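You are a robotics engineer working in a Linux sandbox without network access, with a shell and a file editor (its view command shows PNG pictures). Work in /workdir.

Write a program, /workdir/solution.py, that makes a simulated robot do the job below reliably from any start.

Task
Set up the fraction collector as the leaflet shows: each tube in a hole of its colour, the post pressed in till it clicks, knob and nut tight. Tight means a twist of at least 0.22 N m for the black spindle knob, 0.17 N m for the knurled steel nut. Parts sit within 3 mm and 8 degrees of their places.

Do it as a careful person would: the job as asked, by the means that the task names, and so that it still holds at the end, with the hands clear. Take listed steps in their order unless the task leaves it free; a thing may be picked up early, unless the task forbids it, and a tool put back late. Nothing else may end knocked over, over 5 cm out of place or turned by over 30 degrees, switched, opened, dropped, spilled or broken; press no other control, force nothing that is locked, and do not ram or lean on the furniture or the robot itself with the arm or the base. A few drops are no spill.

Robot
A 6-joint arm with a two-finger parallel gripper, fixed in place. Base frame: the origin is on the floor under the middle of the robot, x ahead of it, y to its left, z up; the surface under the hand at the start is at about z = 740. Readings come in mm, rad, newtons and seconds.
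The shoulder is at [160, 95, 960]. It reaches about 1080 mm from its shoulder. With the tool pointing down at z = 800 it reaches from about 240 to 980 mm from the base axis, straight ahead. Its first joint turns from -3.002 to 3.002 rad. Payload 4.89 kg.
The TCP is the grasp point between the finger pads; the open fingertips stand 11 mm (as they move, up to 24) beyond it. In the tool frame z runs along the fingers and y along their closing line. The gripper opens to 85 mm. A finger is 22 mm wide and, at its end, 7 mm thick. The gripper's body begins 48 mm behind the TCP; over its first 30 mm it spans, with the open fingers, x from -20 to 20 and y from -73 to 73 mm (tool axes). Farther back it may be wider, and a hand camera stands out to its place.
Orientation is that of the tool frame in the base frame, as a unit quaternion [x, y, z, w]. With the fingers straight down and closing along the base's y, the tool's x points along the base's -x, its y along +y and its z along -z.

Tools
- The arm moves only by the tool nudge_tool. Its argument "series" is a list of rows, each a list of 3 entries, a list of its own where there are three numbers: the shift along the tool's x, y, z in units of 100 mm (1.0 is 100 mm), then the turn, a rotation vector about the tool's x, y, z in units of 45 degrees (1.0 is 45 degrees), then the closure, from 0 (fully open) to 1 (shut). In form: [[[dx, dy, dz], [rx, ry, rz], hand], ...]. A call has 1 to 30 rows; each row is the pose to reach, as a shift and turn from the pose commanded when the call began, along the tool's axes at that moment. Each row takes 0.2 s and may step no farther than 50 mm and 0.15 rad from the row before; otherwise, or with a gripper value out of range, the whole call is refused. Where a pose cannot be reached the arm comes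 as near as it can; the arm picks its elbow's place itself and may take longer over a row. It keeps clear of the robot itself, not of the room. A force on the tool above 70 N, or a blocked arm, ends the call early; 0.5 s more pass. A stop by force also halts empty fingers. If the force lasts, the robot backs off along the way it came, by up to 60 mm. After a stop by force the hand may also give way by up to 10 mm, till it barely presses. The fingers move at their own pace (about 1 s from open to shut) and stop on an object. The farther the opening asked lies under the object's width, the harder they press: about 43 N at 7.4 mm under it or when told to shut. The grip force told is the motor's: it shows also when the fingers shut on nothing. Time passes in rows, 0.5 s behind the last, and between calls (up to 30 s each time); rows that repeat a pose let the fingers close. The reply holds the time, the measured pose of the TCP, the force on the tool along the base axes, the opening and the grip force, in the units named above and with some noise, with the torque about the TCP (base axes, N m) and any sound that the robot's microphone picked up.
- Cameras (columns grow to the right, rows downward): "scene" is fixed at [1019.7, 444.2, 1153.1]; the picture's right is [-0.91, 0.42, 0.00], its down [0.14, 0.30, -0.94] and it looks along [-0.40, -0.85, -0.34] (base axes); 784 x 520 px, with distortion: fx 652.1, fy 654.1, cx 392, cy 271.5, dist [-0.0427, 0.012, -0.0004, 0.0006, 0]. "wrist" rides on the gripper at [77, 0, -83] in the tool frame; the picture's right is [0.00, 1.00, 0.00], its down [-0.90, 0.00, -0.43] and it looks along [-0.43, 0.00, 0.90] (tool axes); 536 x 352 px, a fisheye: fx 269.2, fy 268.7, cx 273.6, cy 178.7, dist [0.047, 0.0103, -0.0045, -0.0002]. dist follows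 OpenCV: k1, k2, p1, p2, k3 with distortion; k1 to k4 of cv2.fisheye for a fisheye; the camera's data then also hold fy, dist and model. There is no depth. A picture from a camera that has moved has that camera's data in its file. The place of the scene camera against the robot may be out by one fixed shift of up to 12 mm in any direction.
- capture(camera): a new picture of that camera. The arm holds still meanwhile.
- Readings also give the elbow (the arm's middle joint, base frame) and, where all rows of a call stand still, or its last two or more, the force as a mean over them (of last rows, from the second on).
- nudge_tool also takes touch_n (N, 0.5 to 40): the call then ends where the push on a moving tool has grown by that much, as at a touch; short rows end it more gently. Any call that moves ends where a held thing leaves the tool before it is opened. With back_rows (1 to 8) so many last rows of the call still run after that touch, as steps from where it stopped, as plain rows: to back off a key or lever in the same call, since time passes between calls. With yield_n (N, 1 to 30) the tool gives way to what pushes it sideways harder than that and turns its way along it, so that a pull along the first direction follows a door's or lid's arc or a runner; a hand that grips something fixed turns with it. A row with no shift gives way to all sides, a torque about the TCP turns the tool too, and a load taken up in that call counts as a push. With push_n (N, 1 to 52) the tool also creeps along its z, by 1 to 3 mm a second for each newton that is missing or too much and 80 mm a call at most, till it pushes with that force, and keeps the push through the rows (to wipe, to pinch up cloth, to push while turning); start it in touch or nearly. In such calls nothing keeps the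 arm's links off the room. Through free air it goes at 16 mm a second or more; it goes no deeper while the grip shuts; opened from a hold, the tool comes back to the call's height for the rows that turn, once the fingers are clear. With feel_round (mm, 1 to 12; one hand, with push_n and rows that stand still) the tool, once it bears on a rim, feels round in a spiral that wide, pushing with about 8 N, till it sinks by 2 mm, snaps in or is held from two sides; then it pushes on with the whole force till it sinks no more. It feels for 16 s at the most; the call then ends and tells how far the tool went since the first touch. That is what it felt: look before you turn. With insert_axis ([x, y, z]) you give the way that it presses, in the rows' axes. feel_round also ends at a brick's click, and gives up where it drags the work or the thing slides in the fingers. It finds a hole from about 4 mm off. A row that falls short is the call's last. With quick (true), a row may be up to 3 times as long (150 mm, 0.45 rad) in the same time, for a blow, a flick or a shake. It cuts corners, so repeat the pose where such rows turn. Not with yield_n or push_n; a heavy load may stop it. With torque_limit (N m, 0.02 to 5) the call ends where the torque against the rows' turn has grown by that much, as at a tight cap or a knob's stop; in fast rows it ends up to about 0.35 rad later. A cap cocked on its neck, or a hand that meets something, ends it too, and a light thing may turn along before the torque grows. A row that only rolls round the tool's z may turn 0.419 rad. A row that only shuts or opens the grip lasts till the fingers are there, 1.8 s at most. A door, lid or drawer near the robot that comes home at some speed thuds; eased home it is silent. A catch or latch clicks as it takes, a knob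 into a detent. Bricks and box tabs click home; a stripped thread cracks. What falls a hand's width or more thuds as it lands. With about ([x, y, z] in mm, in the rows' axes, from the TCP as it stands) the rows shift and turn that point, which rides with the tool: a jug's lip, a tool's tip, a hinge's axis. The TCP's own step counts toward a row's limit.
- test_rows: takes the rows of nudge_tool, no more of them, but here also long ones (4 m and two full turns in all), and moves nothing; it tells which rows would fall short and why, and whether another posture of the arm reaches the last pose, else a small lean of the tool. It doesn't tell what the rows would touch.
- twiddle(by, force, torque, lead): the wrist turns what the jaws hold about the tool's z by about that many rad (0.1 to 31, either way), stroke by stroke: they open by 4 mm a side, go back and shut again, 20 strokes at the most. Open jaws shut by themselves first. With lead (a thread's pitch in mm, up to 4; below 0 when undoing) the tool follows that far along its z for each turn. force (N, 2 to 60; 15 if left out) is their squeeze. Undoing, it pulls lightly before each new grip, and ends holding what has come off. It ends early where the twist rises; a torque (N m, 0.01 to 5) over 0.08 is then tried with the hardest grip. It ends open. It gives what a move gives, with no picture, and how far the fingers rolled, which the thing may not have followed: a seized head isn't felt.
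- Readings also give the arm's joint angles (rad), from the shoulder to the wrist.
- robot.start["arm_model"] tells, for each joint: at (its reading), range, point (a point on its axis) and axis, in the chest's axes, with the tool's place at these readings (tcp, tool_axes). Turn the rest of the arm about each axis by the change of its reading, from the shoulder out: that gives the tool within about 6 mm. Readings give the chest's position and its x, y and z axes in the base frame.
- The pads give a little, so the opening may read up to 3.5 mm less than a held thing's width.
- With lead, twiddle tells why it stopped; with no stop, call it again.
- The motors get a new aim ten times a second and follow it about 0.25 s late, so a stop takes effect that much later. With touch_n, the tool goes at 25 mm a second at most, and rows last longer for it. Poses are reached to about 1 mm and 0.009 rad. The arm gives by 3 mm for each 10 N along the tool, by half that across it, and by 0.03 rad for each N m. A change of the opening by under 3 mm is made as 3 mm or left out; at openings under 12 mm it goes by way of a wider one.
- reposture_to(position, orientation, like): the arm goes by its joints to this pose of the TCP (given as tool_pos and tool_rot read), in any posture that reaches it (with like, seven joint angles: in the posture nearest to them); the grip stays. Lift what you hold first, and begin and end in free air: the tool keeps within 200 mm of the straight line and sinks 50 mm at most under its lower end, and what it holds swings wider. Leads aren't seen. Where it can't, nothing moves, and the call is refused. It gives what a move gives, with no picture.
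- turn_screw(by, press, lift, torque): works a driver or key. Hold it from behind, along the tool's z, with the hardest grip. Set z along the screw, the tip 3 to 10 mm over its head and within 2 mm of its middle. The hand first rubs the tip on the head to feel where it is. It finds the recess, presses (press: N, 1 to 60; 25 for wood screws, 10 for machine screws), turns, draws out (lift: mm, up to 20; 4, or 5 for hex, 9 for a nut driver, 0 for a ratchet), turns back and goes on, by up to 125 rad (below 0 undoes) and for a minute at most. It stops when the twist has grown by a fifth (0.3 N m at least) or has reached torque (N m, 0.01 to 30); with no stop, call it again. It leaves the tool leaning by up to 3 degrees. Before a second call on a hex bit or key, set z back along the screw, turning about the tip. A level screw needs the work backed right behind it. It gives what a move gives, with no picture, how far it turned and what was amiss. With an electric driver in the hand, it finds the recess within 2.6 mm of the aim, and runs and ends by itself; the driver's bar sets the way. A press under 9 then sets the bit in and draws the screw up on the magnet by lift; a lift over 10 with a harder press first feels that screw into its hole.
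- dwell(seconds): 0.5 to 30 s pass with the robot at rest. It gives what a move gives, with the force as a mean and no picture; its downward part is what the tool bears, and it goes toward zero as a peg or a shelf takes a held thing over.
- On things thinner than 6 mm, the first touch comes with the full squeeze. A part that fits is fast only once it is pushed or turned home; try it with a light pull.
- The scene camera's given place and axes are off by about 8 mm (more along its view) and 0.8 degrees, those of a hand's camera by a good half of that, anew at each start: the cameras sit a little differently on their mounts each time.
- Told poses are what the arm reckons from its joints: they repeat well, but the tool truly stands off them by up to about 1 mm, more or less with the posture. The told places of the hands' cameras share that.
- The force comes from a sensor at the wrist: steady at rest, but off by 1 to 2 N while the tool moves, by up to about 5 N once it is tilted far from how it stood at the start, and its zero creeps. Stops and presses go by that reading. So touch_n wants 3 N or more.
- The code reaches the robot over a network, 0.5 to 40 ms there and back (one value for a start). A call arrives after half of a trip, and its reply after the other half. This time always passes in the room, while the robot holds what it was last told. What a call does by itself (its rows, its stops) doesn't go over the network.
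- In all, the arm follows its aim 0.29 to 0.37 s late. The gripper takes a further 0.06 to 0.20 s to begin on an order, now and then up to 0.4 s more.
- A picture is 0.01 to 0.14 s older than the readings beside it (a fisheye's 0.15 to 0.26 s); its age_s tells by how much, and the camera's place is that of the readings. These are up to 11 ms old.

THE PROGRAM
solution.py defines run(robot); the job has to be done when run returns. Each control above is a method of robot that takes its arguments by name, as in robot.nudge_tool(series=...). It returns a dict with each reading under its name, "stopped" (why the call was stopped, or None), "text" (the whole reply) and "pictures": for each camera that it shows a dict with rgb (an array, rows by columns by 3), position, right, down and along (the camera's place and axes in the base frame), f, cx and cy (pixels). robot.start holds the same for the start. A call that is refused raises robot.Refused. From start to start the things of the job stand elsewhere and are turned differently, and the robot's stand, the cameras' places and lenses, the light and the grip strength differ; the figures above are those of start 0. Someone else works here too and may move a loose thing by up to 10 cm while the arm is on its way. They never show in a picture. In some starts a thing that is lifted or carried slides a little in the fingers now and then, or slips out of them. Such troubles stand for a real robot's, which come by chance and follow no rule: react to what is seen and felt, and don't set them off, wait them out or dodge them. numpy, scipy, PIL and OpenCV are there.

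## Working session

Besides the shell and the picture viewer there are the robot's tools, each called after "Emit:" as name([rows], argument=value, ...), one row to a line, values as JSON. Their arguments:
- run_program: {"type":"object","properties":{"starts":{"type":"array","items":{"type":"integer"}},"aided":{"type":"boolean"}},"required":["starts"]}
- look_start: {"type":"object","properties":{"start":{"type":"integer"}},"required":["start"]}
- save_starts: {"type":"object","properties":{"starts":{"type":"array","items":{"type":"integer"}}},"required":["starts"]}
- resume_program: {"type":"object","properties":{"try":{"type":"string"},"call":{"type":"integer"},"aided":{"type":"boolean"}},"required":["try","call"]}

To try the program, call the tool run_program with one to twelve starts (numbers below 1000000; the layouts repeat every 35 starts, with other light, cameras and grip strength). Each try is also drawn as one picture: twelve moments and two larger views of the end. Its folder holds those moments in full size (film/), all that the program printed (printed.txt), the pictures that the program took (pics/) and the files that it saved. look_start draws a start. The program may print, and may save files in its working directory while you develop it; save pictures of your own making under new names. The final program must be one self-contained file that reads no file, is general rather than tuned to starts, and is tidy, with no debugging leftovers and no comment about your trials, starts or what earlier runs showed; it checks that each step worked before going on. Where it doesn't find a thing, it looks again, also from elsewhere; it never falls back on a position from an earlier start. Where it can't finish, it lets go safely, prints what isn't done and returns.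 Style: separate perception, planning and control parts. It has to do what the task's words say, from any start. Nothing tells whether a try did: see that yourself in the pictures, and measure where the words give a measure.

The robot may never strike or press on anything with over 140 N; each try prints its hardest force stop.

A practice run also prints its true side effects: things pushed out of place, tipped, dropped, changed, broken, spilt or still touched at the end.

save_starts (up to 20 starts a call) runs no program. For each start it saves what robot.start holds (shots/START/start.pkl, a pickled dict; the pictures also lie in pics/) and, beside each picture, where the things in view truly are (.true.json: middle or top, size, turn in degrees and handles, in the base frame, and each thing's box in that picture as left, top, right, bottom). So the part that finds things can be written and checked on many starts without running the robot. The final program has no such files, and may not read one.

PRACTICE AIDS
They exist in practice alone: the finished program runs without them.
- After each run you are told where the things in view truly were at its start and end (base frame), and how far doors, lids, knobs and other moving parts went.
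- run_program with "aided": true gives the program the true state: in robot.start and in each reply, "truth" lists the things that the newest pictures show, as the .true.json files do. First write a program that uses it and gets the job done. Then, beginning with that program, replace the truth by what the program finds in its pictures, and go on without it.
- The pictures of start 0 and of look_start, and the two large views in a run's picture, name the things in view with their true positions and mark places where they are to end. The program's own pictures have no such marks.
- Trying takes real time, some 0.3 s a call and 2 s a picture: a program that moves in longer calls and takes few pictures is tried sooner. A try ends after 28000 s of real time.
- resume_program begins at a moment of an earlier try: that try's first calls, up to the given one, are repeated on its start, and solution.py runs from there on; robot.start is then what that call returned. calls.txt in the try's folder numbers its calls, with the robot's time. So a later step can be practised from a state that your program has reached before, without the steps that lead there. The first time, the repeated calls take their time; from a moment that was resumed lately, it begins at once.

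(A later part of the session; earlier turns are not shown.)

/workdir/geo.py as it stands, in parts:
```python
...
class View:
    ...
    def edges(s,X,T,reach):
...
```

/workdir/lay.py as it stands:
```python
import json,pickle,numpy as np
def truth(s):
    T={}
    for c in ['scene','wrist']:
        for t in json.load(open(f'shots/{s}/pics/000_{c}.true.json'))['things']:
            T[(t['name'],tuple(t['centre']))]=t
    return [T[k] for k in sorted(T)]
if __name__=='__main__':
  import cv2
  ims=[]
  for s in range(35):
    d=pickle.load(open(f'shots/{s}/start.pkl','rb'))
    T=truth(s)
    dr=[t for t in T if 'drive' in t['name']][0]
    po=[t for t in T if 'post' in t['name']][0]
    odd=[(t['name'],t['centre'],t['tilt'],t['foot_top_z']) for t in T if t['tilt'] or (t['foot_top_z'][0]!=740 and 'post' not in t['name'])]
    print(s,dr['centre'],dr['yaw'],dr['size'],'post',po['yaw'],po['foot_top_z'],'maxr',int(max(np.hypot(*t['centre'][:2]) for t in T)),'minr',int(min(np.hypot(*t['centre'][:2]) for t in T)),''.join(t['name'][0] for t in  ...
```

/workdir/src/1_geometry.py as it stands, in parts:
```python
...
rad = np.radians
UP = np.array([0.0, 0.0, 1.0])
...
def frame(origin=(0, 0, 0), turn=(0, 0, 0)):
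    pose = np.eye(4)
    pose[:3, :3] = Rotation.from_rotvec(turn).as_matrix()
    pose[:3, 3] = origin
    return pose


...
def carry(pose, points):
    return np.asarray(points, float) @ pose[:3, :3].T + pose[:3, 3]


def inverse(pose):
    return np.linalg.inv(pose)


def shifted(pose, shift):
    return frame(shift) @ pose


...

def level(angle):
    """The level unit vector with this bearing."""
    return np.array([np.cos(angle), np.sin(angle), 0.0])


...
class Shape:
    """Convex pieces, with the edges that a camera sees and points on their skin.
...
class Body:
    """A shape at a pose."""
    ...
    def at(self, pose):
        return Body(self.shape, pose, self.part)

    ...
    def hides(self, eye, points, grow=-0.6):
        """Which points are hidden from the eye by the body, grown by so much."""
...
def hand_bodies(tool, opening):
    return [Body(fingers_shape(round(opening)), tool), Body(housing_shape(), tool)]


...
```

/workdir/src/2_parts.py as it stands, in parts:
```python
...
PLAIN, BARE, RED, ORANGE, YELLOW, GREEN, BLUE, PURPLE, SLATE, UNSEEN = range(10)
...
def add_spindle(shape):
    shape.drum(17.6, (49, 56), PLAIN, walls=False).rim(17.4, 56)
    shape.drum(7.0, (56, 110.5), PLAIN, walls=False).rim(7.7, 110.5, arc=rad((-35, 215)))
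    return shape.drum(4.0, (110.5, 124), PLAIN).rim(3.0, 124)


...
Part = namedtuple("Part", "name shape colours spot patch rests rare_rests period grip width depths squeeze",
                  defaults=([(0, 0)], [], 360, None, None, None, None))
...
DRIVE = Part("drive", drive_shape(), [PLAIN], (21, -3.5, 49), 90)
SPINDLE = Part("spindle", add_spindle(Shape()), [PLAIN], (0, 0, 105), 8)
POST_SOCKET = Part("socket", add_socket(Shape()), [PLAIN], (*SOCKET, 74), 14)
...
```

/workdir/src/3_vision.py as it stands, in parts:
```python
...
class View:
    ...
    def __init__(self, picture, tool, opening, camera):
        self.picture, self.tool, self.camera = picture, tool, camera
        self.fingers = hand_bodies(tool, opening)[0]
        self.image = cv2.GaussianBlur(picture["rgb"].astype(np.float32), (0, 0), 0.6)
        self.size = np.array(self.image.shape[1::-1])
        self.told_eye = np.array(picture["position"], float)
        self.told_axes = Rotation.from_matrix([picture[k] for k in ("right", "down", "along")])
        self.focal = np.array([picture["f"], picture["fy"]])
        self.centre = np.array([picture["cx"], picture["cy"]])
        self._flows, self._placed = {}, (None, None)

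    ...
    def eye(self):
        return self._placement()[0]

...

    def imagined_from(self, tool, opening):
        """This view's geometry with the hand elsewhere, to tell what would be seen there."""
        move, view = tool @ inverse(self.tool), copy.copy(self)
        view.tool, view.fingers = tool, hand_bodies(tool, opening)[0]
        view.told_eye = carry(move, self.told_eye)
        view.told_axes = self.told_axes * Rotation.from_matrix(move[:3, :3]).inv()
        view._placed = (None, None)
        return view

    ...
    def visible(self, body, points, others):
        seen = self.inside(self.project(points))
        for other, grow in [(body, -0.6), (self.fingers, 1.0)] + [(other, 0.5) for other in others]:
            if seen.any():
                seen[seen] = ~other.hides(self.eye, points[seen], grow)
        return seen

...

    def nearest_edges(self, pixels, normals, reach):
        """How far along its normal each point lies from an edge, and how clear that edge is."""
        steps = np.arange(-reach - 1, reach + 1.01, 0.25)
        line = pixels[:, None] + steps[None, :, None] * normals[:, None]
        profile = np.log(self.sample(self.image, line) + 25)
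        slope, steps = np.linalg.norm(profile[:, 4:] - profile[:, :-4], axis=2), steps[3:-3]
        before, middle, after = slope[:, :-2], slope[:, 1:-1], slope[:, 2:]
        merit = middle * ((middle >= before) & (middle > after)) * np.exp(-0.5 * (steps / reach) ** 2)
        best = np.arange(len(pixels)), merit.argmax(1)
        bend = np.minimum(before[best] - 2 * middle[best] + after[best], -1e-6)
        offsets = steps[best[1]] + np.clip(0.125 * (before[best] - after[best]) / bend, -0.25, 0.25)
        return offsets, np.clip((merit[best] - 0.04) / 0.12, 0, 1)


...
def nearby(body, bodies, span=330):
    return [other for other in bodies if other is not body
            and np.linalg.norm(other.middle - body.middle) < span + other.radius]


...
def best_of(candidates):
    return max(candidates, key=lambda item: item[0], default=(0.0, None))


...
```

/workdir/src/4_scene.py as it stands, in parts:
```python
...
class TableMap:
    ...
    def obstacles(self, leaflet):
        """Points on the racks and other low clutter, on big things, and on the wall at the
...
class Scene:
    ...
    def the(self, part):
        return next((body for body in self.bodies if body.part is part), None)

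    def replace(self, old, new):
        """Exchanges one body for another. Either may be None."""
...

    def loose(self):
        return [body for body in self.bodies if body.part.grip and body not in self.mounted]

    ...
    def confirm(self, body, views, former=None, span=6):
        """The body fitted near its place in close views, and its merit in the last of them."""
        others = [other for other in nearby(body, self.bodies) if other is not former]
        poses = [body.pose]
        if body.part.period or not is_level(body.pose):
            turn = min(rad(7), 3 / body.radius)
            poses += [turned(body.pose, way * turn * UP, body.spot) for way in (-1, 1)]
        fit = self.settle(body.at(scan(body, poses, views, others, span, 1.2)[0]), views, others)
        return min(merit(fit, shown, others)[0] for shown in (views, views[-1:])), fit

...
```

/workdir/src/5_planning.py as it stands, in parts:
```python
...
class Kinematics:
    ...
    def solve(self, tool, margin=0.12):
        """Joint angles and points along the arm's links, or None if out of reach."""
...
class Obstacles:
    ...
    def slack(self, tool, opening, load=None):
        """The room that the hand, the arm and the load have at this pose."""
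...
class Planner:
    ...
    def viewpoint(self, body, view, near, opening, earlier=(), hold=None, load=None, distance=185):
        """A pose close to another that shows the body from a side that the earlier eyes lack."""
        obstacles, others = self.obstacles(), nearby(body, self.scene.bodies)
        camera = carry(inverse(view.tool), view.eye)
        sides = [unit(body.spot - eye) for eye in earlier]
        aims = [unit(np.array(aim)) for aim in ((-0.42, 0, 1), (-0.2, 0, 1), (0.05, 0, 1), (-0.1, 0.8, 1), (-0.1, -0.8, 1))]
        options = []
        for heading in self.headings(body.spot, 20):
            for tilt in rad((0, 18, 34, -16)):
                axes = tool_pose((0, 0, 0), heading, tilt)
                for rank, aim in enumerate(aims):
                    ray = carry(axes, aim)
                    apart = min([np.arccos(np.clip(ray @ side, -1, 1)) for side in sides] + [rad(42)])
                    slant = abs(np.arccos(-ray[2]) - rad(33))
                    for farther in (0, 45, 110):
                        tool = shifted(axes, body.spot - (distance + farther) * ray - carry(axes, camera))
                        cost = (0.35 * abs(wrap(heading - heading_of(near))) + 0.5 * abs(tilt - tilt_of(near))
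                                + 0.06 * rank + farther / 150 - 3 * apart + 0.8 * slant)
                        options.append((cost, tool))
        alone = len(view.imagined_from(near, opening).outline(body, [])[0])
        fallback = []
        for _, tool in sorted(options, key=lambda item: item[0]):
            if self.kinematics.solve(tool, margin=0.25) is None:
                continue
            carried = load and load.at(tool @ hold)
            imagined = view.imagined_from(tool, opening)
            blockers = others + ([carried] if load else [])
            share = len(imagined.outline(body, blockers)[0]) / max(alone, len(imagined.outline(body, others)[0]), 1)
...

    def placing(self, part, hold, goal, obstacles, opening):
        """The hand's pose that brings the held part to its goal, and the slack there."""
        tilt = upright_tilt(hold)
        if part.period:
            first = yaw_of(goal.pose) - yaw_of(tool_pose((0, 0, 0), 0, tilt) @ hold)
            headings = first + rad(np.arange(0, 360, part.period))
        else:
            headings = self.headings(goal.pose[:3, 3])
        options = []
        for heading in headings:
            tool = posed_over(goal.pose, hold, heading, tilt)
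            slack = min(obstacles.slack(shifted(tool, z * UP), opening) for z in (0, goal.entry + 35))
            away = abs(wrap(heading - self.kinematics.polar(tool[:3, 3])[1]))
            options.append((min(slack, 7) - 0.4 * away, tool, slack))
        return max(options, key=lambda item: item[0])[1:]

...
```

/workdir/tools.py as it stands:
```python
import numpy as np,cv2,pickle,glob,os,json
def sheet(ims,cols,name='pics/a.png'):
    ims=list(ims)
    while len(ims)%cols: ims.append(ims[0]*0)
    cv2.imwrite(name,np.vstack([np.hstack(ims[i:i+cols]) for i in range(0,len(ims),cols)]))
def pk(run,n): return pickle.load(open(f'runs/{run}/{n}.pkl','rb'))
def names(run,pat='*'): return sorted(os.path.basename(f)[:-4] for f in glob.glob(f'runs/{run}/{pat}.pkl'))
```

```bash
cd /workdir; cat src/7_job.py; cat dv.py; cat t4.py
```

```text
# ======================================================================================
# The job
# ======================================================================================

# A step brings a part to a pose that is given in the frame of a site, which is measured first.
Step = namedtuple("Step", "part site offset entry thread", defaults=(None,))
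Thread = namedtuple("Thread", "lead torque least start")

STEPS = [
    Step(TURNTABLE, SPINDLE, frame((0, 0, 56)), 69),
    Step(DISC, SPINDLE, frame((0, 0, 92)), 33),
    Step(KNOB, DISC, frame((0, 0, 20)), 13, Thread(1.25, 0.30, 0.26, 7)),
    *(Step(TUBES[colour], DISC, frame((*hole, -32)), 39) for colour, hole in HOLES),
    Step(POST, POST_SOCKET, frame((*SOCKET, 50)), 25),
    Step(ARM, POST, frame((0, 0, 94)), 23),
    Step(NUT, ARM, frame((0, 0, 12)), 11, Thread(1.0, 0.24, 0.21, 6)),
    Step(COUNTER, ARM, frame((-ARM_SPAN, 0, 1)), 12),
    Step(CUP, COUNTER, frame((0, 0, 7)), 19),
]


class Job:
    TRIES = 5

    def __init__(self, robot):
        self.robot, self.arm, self.scene = robot, Arm(robot), Scene()
        self.kinematics = Kinematics(robot.start)
        self.planner = Planner(self.kinematics, self.scene)
        self.view = View(robot.start["pictures"]["wrist"], self.arm.tool, self.arm.opening, self.scene.camera)
        self.left = list(STEPS)

    # ---- going and looking

    def go(self, goal, opening=None):
        arm = self.arm
        arm.opening = opening or arm.opening
        for _ in range(3):
            if arm.follow(self.planner.route(arm.tool, goal, arm.opening, arm.hold, arm.load)):
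                if np.linalg.norm(arm.tool[:3, 3] - goal[:3, 3]) < 3:
                    return
            else:
                self.check_load()
                arm.rise(30)
        raise Trouble("the arm did not get where it should")

    def look(self, pose=None, opening=None):
        if pose is not None:
            self.go(pose, opening)
        picture = self.robot.capture(camera="wrist")["pictures"]["wrist"]
        self.view = View(picture, self.arm.tool, self.arm.reading["grip_width"], self.scene.camera)
        return self.view

    def look_at(self, body, near, earlier=(), opening=None, distance=185):
        """A list with a view of the body from a new side, if there is room for one."""
        arm = self.arm
        pose = self.planner.viewpoint(body, self.view, near, opening or arm.opening, earlier,
                                      arm.hold, arm.load, distance)
        return [] if pose is None else [self.look(pose, opening)]

    def look_round(self, body, count, distance):
        views = []
        for _ in range(count):
            views += self.look_at(body, self.arm.tool, [view.eye for view in views], distance=distance)
        return views

    def overview(self, reach, bearing, turns):
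        """Views from high above, each some degrees to the side and with the hand turned by some."""
        return [self.look(self.kinematics.within_reach(reach, bearing + rad(aside), self.scene.table + 330,
                                                       bearing + rad(aside + turn), 0), Arm.WIDEST)
                for aside, turn in turns]

    def eye_at(self, tool):
        return carry(tool @ inverse(self.view.tool), self.view.eye)

    # ---- finding things

    def survey(self):
        scene, fixed = self.scene, self.robot.start["pictures"]["scene"]
        centre = fixed["position"] + fixed["along"] * (scene.table + 100 - fixed["position"][2]) / fixed["along"][2]
        bearing, views = self.kinematics.polar(centre)[1], []
        for turns in ([(-30, 0), (-9, 0), (12, 0), (33, 0)], [(55, -20), (20, 40), (-20, -40)]):
            views += self.overview(430, bearing, turns)
            scene.camera.cast = np.median([view.colour_cast() for view in views], axis=0)
            if scene.replace(None, scene.search(DRIVE, views, centre, 560)):
                break
        else:
            raise Trouble("the drive was not found")
        reach, bearing = self.kinematics.polar(scene.the(DRIVE).middle)
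        views += self.overview(min(reach + 110, 780), bearing,
                               [(33, -70), (24, 10), (11, -110), (0, 0), (-19, -25), (-11, 110)])
        drive = scene.the(DRIVE)
        disc = scene.search(DISC, views, drive.middle, 600)
        if disc is None:
            views += self.overview(560, bearing, [(-22, -60), (0, 160), (30, 60)])
            disc = scene.search(DISC, views, drive.middle, 750)
        if disc is None:
            raise Trouble("the tube disc was not found")
        scene.replace(None, calibrate(scene.camera, disc, scene.table, views, [drive], (5, 4, 3, 2, 1.5)))
        scene.replace(drive, scene.confirm(drive, showing(drive, views, [])[5::-1], span=12)[1])
        scene.replace(None, scene.find_leaflet(views[-6:], bearing)[1])
        scene.map = TableMap(drive.middle, views, scene.table)
        for part in LOOSE_PARTS:
            scene.replace(None, scene.search(part, views, self.workplace(), 560))
        self.chart()
        self.calibrate_closely(views)

    def workplace(self):
        return carry(self.scene.the(LEAFLET).pose, (0, -170, 0))

    def chart(self):
        for body in self.scene.bodies:
            self.scene.map.explain(body)
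        self.planner.fixtures = self.scene.map.obstacles(self.scene.the(LEAFLET))

    def calibrate_closely(self, survey):
        """Learns the camera's mount from close views of the disc, and refits what was found."""
        scene = self.scene
        views = self.look_round(scene.the(DISC), 5, 175)
        disc = self.recognise(scene.the(DISC), views[-2:])
        others = nearby(disc, scene.bodies)
        views = [view for view in views if merit(disc, [view], others, blur=2.0)[0] > 0.15]
        disc = scene.replace(disc, calibrate(scene.camera, disc, scene.table, views, others, (4, 3, 2, 1.5, 1.5)))
        scene.table = disc.origin[2]
        for body in scene.loose() + [scene.the(DRIVE)]:
            others = nearby(body, scene.bodies)
            if body is not disc:
                scene.replace(body, scene.settle(body, showing(body, survey, others)[:6], others))

    def seek(self, part, former=None):
        """Looks for a part, first round where it was and then all over the table."""
        scene, views = self.scene, []
        reach, bearing = self.kinematics.polar(self.workplace())
        rounds = [(430, bearing, [(-25, 0), (0, 0), (25, 0)]),
                  (min(reach + 110, 780), bearing, [(30, -60), (15, 20), (0, -110), (-19, -25), (-8, 110)]),
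                  (560, bearing, [(-22, -70), (0, 160), (25, 120), (40, 30)])]
        if former:
            views = self.look_round(former, 3, 300)
            found = views and scene.search(part, views, former.middle, 170, former)
            if found:
                return found
        for span, where in zip((560, 560, 750), rounds):
            views += self.overview(*where)
            found = scene.search(part, views, self.workplace(), span, former)
            if found:
                return found
        raise Trouble(f"the {part.name} was not found")

    def recognise(self, body, views):
        """Updates a loose body from close views, or looks for it if they do not show it."""
        scene, part = self.scene, body.part
        poses = [body.pose]
        if (180, 0) in part.rests and is_level(body.pose):
            poses.append(turned(body.pose, (0, np.pi, 0), body.middle))
        best, found = best_of(scene.confirm(body.at(pose), views, body) for pose in poses)
        if best < scene.GOOD:
            other = scene.search(part, views[-1:], body.middle, 130, body)
            if other and scene.confirm(other, views[-1:], body)[0] > max(best + 0.08, scene.GOOD):
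                found = other
            elif best < scene.FAIR:
                found = self.seek(part, body)
        return scene.replace(body, found)

    # ---- taking

    def goal(self, step):
        """Where the step's part belongs, by what is known of its site."""
        site = self.site(step)
        yaw = yaw_of(self.scene.the(DRIVE).pose)
        return Goal(standing(*(site.pose @ step.offset)[:3, 3], yaw), step.entry)

    def site(self, step):
        if step.site in (SPINDLE, POST_SOCKET):
            return Body(step.site.shape, self.scene.the(DRIVE).pose, step.site)
        return self.scene.the(step.site)

    def choose(self, part, goal):
        """A loose body of this part that can be taken, if possible with room to spare."""
        bodies = [body for body in self.scene.loose() if body.part is part]
        if not bodies:
            bodies = [self.scene.replace(None, self.seek(part))]
        return max(bodies, key=lambda body: self.kinematics.polar(body.origin)[0])

    def hover(self, body, grasp):
        tips = hand_bodies(grasp.tool, grasp.opening)[0].skin[:, 2].min()
        return shifted(grasp.tool, np.clip(body.skin[:, 2].max() + 16 - tips, 30, 70) * UP)

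    def take(self, body, goal):
        """Looks closely at the body, grips it and lifts it. Returns the grasp."""
        arm, scene, part = self.arm, self.scene, body.part
        for _ in range(4):
            grasp = self.planner.grasp(body, goal)
            hover = self.hover(body, grasp)
            views = self.look_at(body, hover, [self.eye_at(hover)], grasp.opening)
            views.append(self.look(hover, grasp.opening))
            before, body = body, self.recognise(body, views)
            move = body.pose @ inverse(before.pose)
            if (self.view is views[-1] and np.linalg.norm(body.spot - before.spot) < 6
                    and Rotation.from_matrix(move[:3, :3]).magnitude() < rad(12)):
                break
        else:
            raise Trouble(f"the {part.name} was not seen twice in one place")
        tool = move @ grasp.tool
        tool = tool_pose(tool[:3, 3], heading_of(tool), tilt_of(grasp.tool))
        arm.follow([shifted(tool, (hover[2, 3] - tool[2, 3]) * UP)])
        if arm.touch_down(tool, 5):
            raise Trouble(f"the fingers met something on their way to the {part.name}")
        arm.set_opening(part.width - part.squeeze)
        if not arm.holds(part):
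            arm.set_opening(grasp.opening)
            raise Trouble(f"the fingers did not close on the {part.name}")
        arm.part, arm.hold = part, inverse(arm.tool) @ body.pose
        arm.hold = shifted(arm.hold, (0, -carry(arm.hold, part.grip)[1], 0))
        scene.replace(body, None)
        arm.rise(50)
        self.check_load()
        return grasp

    def check_load(self):
        """Notes it if the load has left the fingers."""
        arm = self.arm
        if arm.part and not arm.holds(arm.part):
            self.lose_load()

    def lose_load(self):
        load = self.arm.load
        self.arm.part = None
        self.scene.replace(None, load.at(standing(*load.origin[:2], self.scene.table)))
        raise Trouble(f"the {load.part.name} slipped out of the fingers")

    def see_load(self, view):
        """Measures how the load sits in the fingers."""
        self.check_load()
        best, load = self.scene.held(self.arm.load, view)
        if best > 0.25:
            self.arm.hold = inverse(view.tool) @ load.pose

    # ---- placing

    def set_down(self, lean):
        """Rests the load on the table, to take it again in a better way."""
        arm = self.arm
        self.go(shifted(self.planner.setting_down(arm.load, arm.hold, lean), 45 * UP))
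        self.see_load(self.look())
        tool = self.planner.setting_down(arm.load, arm.hold, lean)
        self.go(shifted(tool, 20 * UP))
        arm.touch_down(shifted(tool, -4 * UP), 3.5)
        self.scene.replace(None, arm.load)
        arm.release(12)
        arm.rise(60)

    def see_site(self, step, views):
        """Measures the step's site. Tells whether it was where it should be."""
        scene, site = self.scene, self.site(step)
        load = self.arm.load
        others = [body for body in nearby(site, scene.bodies) if body.part is not DRIVE or site in scene.bodies]
        shown = [(view, others + [load.at(view.tool @ self.arm.hold)]) for view in views]
        raise NotImplementedError

import glob,time,sys,pickle,os,re
_src=''.join(open(f).read() for f in sorted(glob.glob('/workdir/src/[0-9]*.py')))
open('/tmp/sol_dev.py','w').write(_src);sys.path.insert(0,'/tmp')
from sol_dev import *
from tools import *
from lay import truth
np.set_printoptions(precision=3,suppress=True,linewidth=200)
def mkview(p,cam):
    T=p.get('tool')
    if T is None:
        A=np.array([p['right'],p['down'],p['along']]);R=A.T@np.array([[0,1,0],[-0.9024,0,-0.431],[-0.431,0,0.9024]])
        T=frame(p['position']-R@[77.5,0,-83],Rotation.from_matrix(R).as_rotvec())
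    return View(p,T,p.get('w',85),cam)
def crop(v,bodies,others=(),size=300,half=None,at=None,dots=True):
    uv=v.project(bodies[0].skin if at is None else np.array([at]));c=(uv.min(0)+uv.max(0))/2;h=half or (uv.max(0)-uv.min(0)).max()/2*1.15+6;s=size/2/h
    M=np.array([[-s,0,size/2+s*c[0]],[0,-s,size/2+s*c[1]]])
    im=cv2.warpAffine(v.picture['rgb'][:,:,::-1],M,(size,size),flags=cv2.INTER_CUBIC)
    for b in bodies if dots else []:
        P,_=v.outline(b,[o for o in list(others)+list(bodies) if o is not b])
        for q in v.project(P)@M[:,:2].T+M[:,2]: cv2.circle(im,(int(q[0]*8),int(q[1]*8)),7,(255,0,255) if len(b.shape.paint) and b.shape.paint.max() in(RED,ORANGE) else (0,0,255),-1,cv2.LINE_AA,3)
    return im
PAL=np.array([(128,128,128),(200,230,200),(0,0,255),(0,128,255),(0,255,255),(0,160,0),(255,0,0),(255,0,170),(200,150,110),(0,0,0)],np.uint8)
from dv import *
KEY={'drive':'drive','turntable':'turntable','tube disc':'disc','knob':'knob','nut':'nut','post':'post','drip arm':'arm','drop counter':'counter','drip cup':'cup'}
def err(b,s):
    k=KEY.get(b.part.name,b.part.name.split()[0]+' coll');c=[np.array(t['centre']) for t in truth(s) if k in t['name']]
    return min(np.linalg.norm(x[:2]-b.middle[:2]) for x in c) if c else -1
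ims=[]
for s in map(int,sys.argv[1:]):
    sc=Scene();cam=sc.camera;r=f'013_start{s}';A=[mkview(pk(r,n),cam) for n in names(r,'a*')];B=[mkview(pk(r,n),cam) for n in names(r,'b[1-7]')]
    cam.cast=np.median([v.colour_cast() for v in A],0)
    dr=[t for t in truth(s) if 'drive' in t['name']][0];c=np.array(dr['centre'])+[40,40,0];t=time.time();V=A+B;out=[]
    def find(part,V,leans,n=1,span=600):
        F=sorted(sc.candidates(part,V,c,span,sc.bodies,leans),key=lambda x:-x[0]);o=[]
        for m,b in F[:n+1]:
            ot=nearby(b,sc.bodies);e,k=agreement(b,showing(b,V,ot)[:6],ot);o.append('%d/%d e%.0f%s'%(e[0]*100,k[0]*100,err(b,s),'' if lean_of(b.pose)<.1 else '@%d'%np.degrees(lean_of(b.pose))))
        out.append(part.name.split()[0 if 'tube' in part.name[3:] else -1]+': '+', '.join(o[:n])+' | '+''.join(o[n:]));return [b for m,b in F[:n]]
    sc.bodies+=find(DRIVE,A,[0],span=400);d=find(DISC,V,[0])[0]
    sc.bodies.append(calibrate(cam,d,V,sc.bodies,(4,3,2,1.5)))
    sc.bodies[0]=sc.settle(sc.bodies[0],V,[]);sc.map=TableMap(sc.bodies[0].middle,V,740)
    m,L=sc.find_leaflet(B,np.arctan2(c[1],c[0]-60));sc.bodies.append(L)
    for part,n in [(TURNTABLE,1),(ARM,1),(COUNTER,1),(TUBES[YELLOW],1),(TUBES[BLUE],2),(TUBES[RED],2),(TUBES[GREEN],3),(POST,1),(CUP,1),(KNOB,1),(NUT,1)]:
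        sc.bodies+=find(part,V,[l for l in part.leans if l in(0,180)][:1 if 'tube' in part.name else 2],n)
    print(s,'leaflet %.2f'%m,'; '.join(out),round(time.time()-t))
    for b in sc.bodies: sc.map.explain(b)
    O=sc.map.obstacles(L);im=np.full((400,400,3),255,np.uint8)
    def dot(P,col):
        q=carry(inverse(L.pose),P);u=np.clip((q[:,0]/3.5+200).astype(int),0,399);v=np.clip((130-q[:,1]/3.5).astype(int),0,399);im[v,u]=col
    dot(sc.map.grid.cells[sc.map.bare],(200,240,200));dot(O,(255,120,0));dot(O[O[:,2]>780],(0,0,255))
    for b in sc.bodies: dot(b.skin,(0,0,0))
    ims.append(im[:320])
sheet(ims,4,'pics/m%s.png'%sys.argv[1])
```

```bash
cd /workdir; cat tools.py lay.py; cat lib1.py; ls runs; cat runs/013_start0/printed.txt | tail -30
```

```text
import numpy as np,cv2,pickle,glob,os,json
def sheet(ims,cols,name='pics/a.png'):
    ims=list(ims)
    while len(ims)%cols: ims.append(ims[0]*0)
    cv2.imwrite(name,np.vstack([np.hstack(ims[i:i+cols]) for i in range(0,len(ims),cols)]))
def pk(run,n): return pickle.load(open(f'runs/{run}/{n}.pkl','rb'))
def names(run,pat='*'): return sorted(os.path.basename(f)[:-4] for f in glob.glob(f'runs/{run}/{pat}.pkl'))
import json,pickle,numpy as np
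def truth(s):
    T={}
    for c in ['scene','wrist']:
        for t in json.load(open(f'shots/{s}/pics/000_{c}.true.json'))['things']:
            T[(t['name'],tuple(t['centre']))]=t
    return [T[k] for k in sorted(T)]
if __name__=='__main__':
  import cv2
  ims=[]
  for s in range(35):
    d=pickle.load(open(f'shots/{s}/start.pkl','rb'))
    T=truth(s)
    dr=[t for t in T if 'drive' in t['name']][0]
    po=[t for t in T if 'post' in t['name']][0]
    odd=[(t['name'],t['centre'],t['tilt'],t['foot_top_z']) for t in T if t['tilt'] or (t['foot_top_z'][0]!=740 and 'post' not in t['name'])]
    print(s,dr['centre'],dr['yaw'],dr['size'],'post',po['yaw'],po['foot_top_z'],'maxr',int(max(np.hypot(*t['centre'][:2]) for t in T)),'minr',int(min(np.hypot(*t['centre'][:2]) for t in T)),''.join(t['name'][0] for t in T if 'collection' in t['name']),odd)
import numpy as np, cv2, pickle
from scipy.spatial.transform import Rotation as Ro
def hand_axes(h,tilt=0.):
    c,s=np.cos(h),np.sin(h)
    return np.array([[-c,-s,0],[-s,c,0],[0,0,-1.]]).T@Ro.from_rotvec([0,-tilt,0]).as_matrix()
def tip(w): return 24.5-57+np.sqrt(57**2-(w/2-5.2)**2)
KEEP=('stop','sound','click','touch','twist','turn','felt','sank','roll','slid','left')
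class A:
    def __init__(s,robot,hand=0):
        s.r=robot;s.last=robot.start;s.hand=hand
    @property
    def P(s): return np.array(s.last['tool_pos'],float)
    @property
    def R(s): return Ro.from_quat(s.last['tool_rot']).as_matrix()
    def say(s,tag):
        l=s.last;std=('t','tool_pos','tool_rot','ft_force','wrist_torque','grip_width','grip_force','joint angles','elbow',"joints allow a turn about the tool's z of",'chest position','chest axes')
        print(tag,'t',l['t'],np.round(s.P-[0,0,740],1).tolist(),'F',l['ft_force'],'T',l['wrist_torque'],'w',l['grip_width'],l['grip_force'],[x for x in l['text'].split('\n') if x.split(':')[0] not in std])
    def go(s,P,R=None,w=None,step=45,ang=0.14,hold=0,tag=None,**k):
        R=s.R if R is None else R
        if w is not None: s.hand=float(np.clip(1-w/85,0,1))
        while True:
            d=s.R.T@(np.array(P)-s.P);v=Ro.from_matrix(s.R.T@R).as_rotvec()
            n=int(max(1,np.ceil(np.linalg.norm(d)/step),np.ceil(np.linalg.norm(v)/ang)))
            rows=[[(d*i/n/100).tolist(),(v*i/n/(np.pi/4)).tolist(),s.hand] for i in range(1,n+1)]
            done=len(rows)+hold<=30
            rows=rows+[rows[-1]]*hold if done else rows[:25]
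            s.last=s.r.nudge_tool(series=rows,**k)
            if done or s.last['stopped'] or 'short' in s.last['text']:break
        if tag or s.last['stopped'] or 'short' in s.last['text']: s.say(tag)
    def grip(s,w,tag=None):
        s.hand=float(np.clip(1-w/85,0,1));s.last=s.r.nudge_tool(series=[[[0,0,0],[0,0,0],s.hand]]*2)
        if tag: s.say(tag)
    def cap(s,name,camera='wrist'):
        p=s.r.capture(camera=camera)['pictures'][camera]
        pickle.dump({**p,'tool_pos':s.P,'tool_rot':s.R,'w':s.last['grip_width']},open(name+'.pkl','wb'))
    def over(s,xy,h,z,w=None,safe=980):
        if s.P[2]<safe-5: s.go([*s.P[:2],safe])
        s.go([*xy,safe],hand_axes(h),w=w);s.go([*xy,z+4],hand_axes(h));s.go([*xy,z],hand_axes(h),hold=2)
    def pick(s,n,xy,h,top,tipz,w,sq=6):
        s.over(xy,h,740+top+tip(w)+12,w=w+14);s.cap(n+'_pre')
        s.go([*xy,740+tipz+tip(w)],hand_axes(h),step=15);s.grip(w-sq,n+' grip')
        s.go(s.P+[0,0,40],step=15,hold=2);s.cap(n+'_held')
002_start1
004_start0
005_start0
006_start0
007_start0
008_start0
009_start0
010_start0
011_start0
012_start0
013_start0
013_start16
013_start18
013_start20
013_start26
013_start31
013_start7
013_start9
t: 41.5
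tool_pos: [361.4, -751.0, 1062.4]
tool_rot: [0.124, 0.992, -0.002, -0.004]
ft_force: [-0.5, -0.3, -0.4]
wrist_torque: [0.03, -0.07, 0.01]
grip_width: 85.2
grip_force: 0.1
joint angles: [-1.353, 0.817, 0.0, 0.618, 1.436, 1.58, -1.105]
elbow: [133.9, -301.1, 1251.0]
joints allow a turn about t
```

View /workdir/start0/pics/000_scene.png

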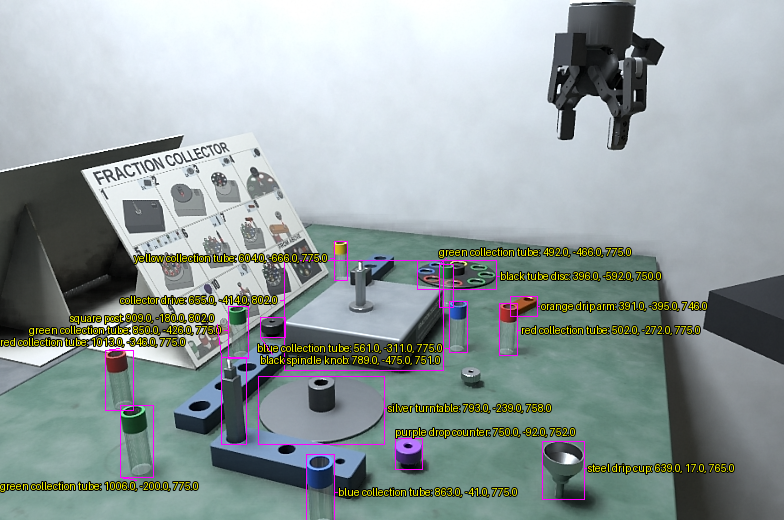

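```bash
cd /workdir; cat > src/6_control.py <<'EOF'
# ======================================================================================
# Control
# ======================================================================================

class Arm:
    """Moves the hand, and knows what it holds."""

    STEP, TURN, WIDEST = 45.0, 0.14, 85.0
    GIVE = np.array([0.14, 0.14, 0.35])

    def __init__(self, robot):
        self.robot, self.reading = robot, robot.start
        self.opening = self.WIDEST
        self.part, self.hold = None, None
        self.free_force = np.zeros(3)

    @property
    def tool(self):
        return frame(self.reading["tool_pos"], Rotation.from_quat(self.reading["tool_rot"]).as_rotvec())

    @property
    def load(self):
        return self.part and Body(self.part.shape, self.tool @ self.hold, self.part)

    @property
    def push(self):
        """The force on the hand, beyond that when it last hung free."""
        return self.reading["ft_force"] - self.free_force

    def send(self, moves, **options):
        """Runs one call. Each move is a pose relative to the hand's present one."""
        closure = float(np.clip(1 - self.opening / self.WIDEST, 0, 1))
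        rows = [[(move[:3, 3] / 100).tolist(),
                 (Rotation.from_matrix(move[:3, :3]).as_rotvec() / rad(45)).tolist(), closure] for move in moves]
        self.reading = self.robot.nudge_tool(series=rows, **options)
        return not self.reading["stopped"]

    def nudge(self, shift):
        """A short step along the base's axes, and a rest in which the force is read."""
        self.send([frame(shift @ self.tool[:3, :3])] * 3)

    def follow(self, poses, step=STEP, **options):
        """Goes through the poses. Tells whether it got to the end without a stop."""
        while poses:
            path, last = [], self.tool
            for pose in poses:
                move = inverse(last) @ pose
                shift, turn = move[:3, 3], Rotation.from_matrix(move[:3, :3]).as_rotvec()
                count = int(max(np.linalg.norm(shift) / step, np.linalg.norm(turn) / self.TURN) + 0.999) or 1
                path += [last @ frame(shift * k / count, turn * k / count) for k in range(1, count + 1)]
                last = pose
            moves, poses = [inverse(self.tool) @ pose for pose in path[:28]], path[28:]
            if not self.send(moves + moves[-1:] * 2, **options):
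                return False
        return True

    def line_up(self, pose):
        """Goes to a pose nearby as exactly as it can, and notes the force in free air there."""
        for _ in range(3):
            self.follow([pose], step=15)
            if np.linalg.norm((self.tool - pose)[:2, 3]) < 0.35 and angle_between(self.tool, pose) < 0.008:
                break
        self.free_force = np.array(self.reading["ft_force"], float)

    def rise(self, height, **options):
        return self.follow([shifted(self.tool, height * UP)], step=15, **options)

    def touch_down(self, z, force, step=4):
        """Goes down to this height or until something pushes back. Tells whether something did."""
        touched = not self.follow([shifted(self.tool, (z - self.tool[2, 3]) * UP)], step, touch_n=force)
        if touched:
            self.nudge(0 * UP)
        return touched

    def ease(self):
        """Gives way until nothing pushes on the hand."""
        for _ in range(4):
            if np.linalg.norm(self.push) > 3:
                self.nudge(np.clip(self.push * self.GIVE, -8, 8))

    def set_opening(self, opening):
        self.opening = float(np.clip(opening, 0, self.WIDEST))
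        self.nudge(0 * UP)

    def holds(self, part):
        return part.width - 4.5 < self.reading["grip_width"] < part.width + 3 and self.reading["grip_force"] > 4

    def release(self, margin=7):
        part, self.part = self.part, None
        self.set_opening(part.width + margin)

    def press(self, force):
        """Presses down step by step, giving way sideways, up to a force. Tells whether it clicked."""
        for _ in range(25):
            self.nudge(np.clip(self.push * self.GIVE, -1, 1) * (1, 1, 0) - 2 * UP)
            if "snap" in self.reading["text"] or "click" in self.reading["text"]:
                return True
            if self.push[2] > force:
                break
        return False

    def feel_in(self, force=9, radius=3):
        """Feels for the opening that the load rests on the rim of."""
        self.send([np.eye(4)] * 5, push_n=force, feel_round=radius, insert_axis=(-self.tool[2, :3]).tolist())

    def screw(self, lead, torque):
        """Turns what is between the jaws until the twist rises. Tells whether it did."""
        for _ in range(5):
            self.reading = self.robot.twiddle(by=25, force=25, torque=torque, lead=lead)
            self.opening = self.reading["grip_width"]
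            if self.reading["stopped"] or "stopped:" in self.reading["text"]:
                break
        return "rose" in self.reading["text"]

    def twist(self, torque):
        """Twists what the jaws hold up to a torque. Tells whether it bore that much."""
        rest = self.reading["wrist_torque"][2]
        for _ in range(15):
            self.send([frame(turn=(0, 0, 0.008))] * 3)
            if self.reading["wrist_torque"][2] - rest > torque:
                return True
        return False


EOF
python - <<'EOF'
import re
p='/workdir/src/1_geometry.py';s=open(p).read()
s=s.replace('''def level(angle):''','''def angle_between(first, second):
    return Rotation.from_matrix(first[:3, :3].T @ second[:3, :3]).magnitude()


def level(angle):''')
open(p,'w').write(s)
p='/workdir/src/2_parts.py';s=open(p).read()
s=s.replace('''SPINDLE = Part("spindle", add_spindle(Shape()), [PLAIN], (0, 0, 105), 8)''','''SPINDLE = Part("spindle", add_spindle(Shape()), [PLAIN], (0, 0, 105), 8, period=0)''')
open(p,'w').write(s)
p='/workdir/src/3_vision.py';s=open(p).read()
s=s.replace('''        self.fingers = hand_bodies(tool, opening)[0]
        self.image''','''        self.fingers, self.load = hand_bodies(tool, opening)[0], None
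        self.image''')
s=s.replace('''    def imagined_from(self, tool, opening):''','''    def imagined_from(self, tool, opening, load=None):''')
s=s.replace('''        view.tool, view.fingers = tool, hand_bodies(tool, opening)[0]''','''        view.tool, view.fingers, view.load = tool, hand_bodies(tool, opening)[0], load''')
s=s.replace('''        for other, grow in [(body, -0.6), (self.fingers, 1.0)] + [(other, 0.5) for other in others]:
            if seen.any():''','''        for other, grow in [(body, -0.6), (self.fingers, 1.0), (self.load, 1.0)] + [(other, 0.5) for other in others]:
            if other and seen.any():''')
open(p,'w').write(s)
p='/workdir/src/5_planning.py';s=open(p).read()
old=s[s.index('        alone = len(view.imagined_from'):s.index('    def placing(')]
new='''        clear = []
        for _, tool in sorted(options, key=lambda item: item[0]):
            if self.kinematics.solve(tool, margin=0.25) is None:
                continue
            carried = load and load.at(tool @ hold)
            share = view.imagined_from(tool, opening, carried).share_shown(body, others)
            if share > 0.25 and obstacles.slack(tool, opening, carried) > 18:
                clear.append((share, tool))
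                if share > 0.75 or len(clear) > 25:
                    break
        return best_of(clear)[1]

'''
s=s.replace(old,new)
s=s.replace('''        obstacles, others = self.obstacles(), nearby(body, self.scene.bodies)''','''        obstacles, others = self.obstacles(), self.scene.around(body)''')
open(p,'w').write(s)
p='/workdir/src/3_vision.py';s=open(p).read()
s=s.replace('''    def nearest_edges(self''','''    def share_shown(self, body, others):
        """The share of the body's edges on the camera's side that are in the picture and not hidden."""
        points = carry(body.pose, body.shape.edges[:, :3])
        points = points[~body.hides(self.eye, points)]
        return self.visible(body, points, others).mean()

    def nearest_edges(self''')
open(p,'w').write(s)
p='/workdir/src/4_scene.py';s=open(p).read()
s=s.replace('''    def loose(self):''','''    def around(self, body, former=None):
        """The other bodies near one. The spindle and the socket are not hidden by their drive."""
        whole = self.the(DRIVE) if body.part in (SPINDLE, POST_SOCKET) else former
        return [other for other in nearby(body, self.bodies) if other is not whole]

    def loose(self):''')
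s=s.replace('''        others = [other for other in nearby(body, self.bodies) if other is not former]
        poses = [body.pose]''','''        others, poses = self.around(body, former), [body.pose]''')
open(p,'w').write(s)
EOF
grep -n "part in (\|part is \|\.part ==" src/*.py
```

```text
src/2_parts.py:117:# A part is first sought as a patch of some colours and radius round a spot of it. It has usual
src/4_scene.py:119:        return next((body for body in self.bodies if body.part is part), None)
src/4_scene.py:139:        whole = self.the(DRIVE) if body.part in (SPINDLE, POST_SOCKET) else former
src/4_scene.py:166:        yaws = rad(np.arange(0, max(period, 1), 10 if part is DRIVE else 15))
src/4_scene.py:205:        spread = (2, 1, 1, 0.003, 0.01, 0.03 if load.part is DISC else 0.003)
src/5_planning.py:209:        if part is DISC:
src/5_planning.py:222:        if abs(tilt) < (rad(1.5) if part in (KNOB, NUT) else rad(46)):
src/7_job.py:178:        bodies = [body for body in self.scene.loose() if body.part is part]
src/7_job.py:255:        others = [body for body in nearby(site, scene.bodies) if body.part is not DRIVE or site in scene.bodies]
```

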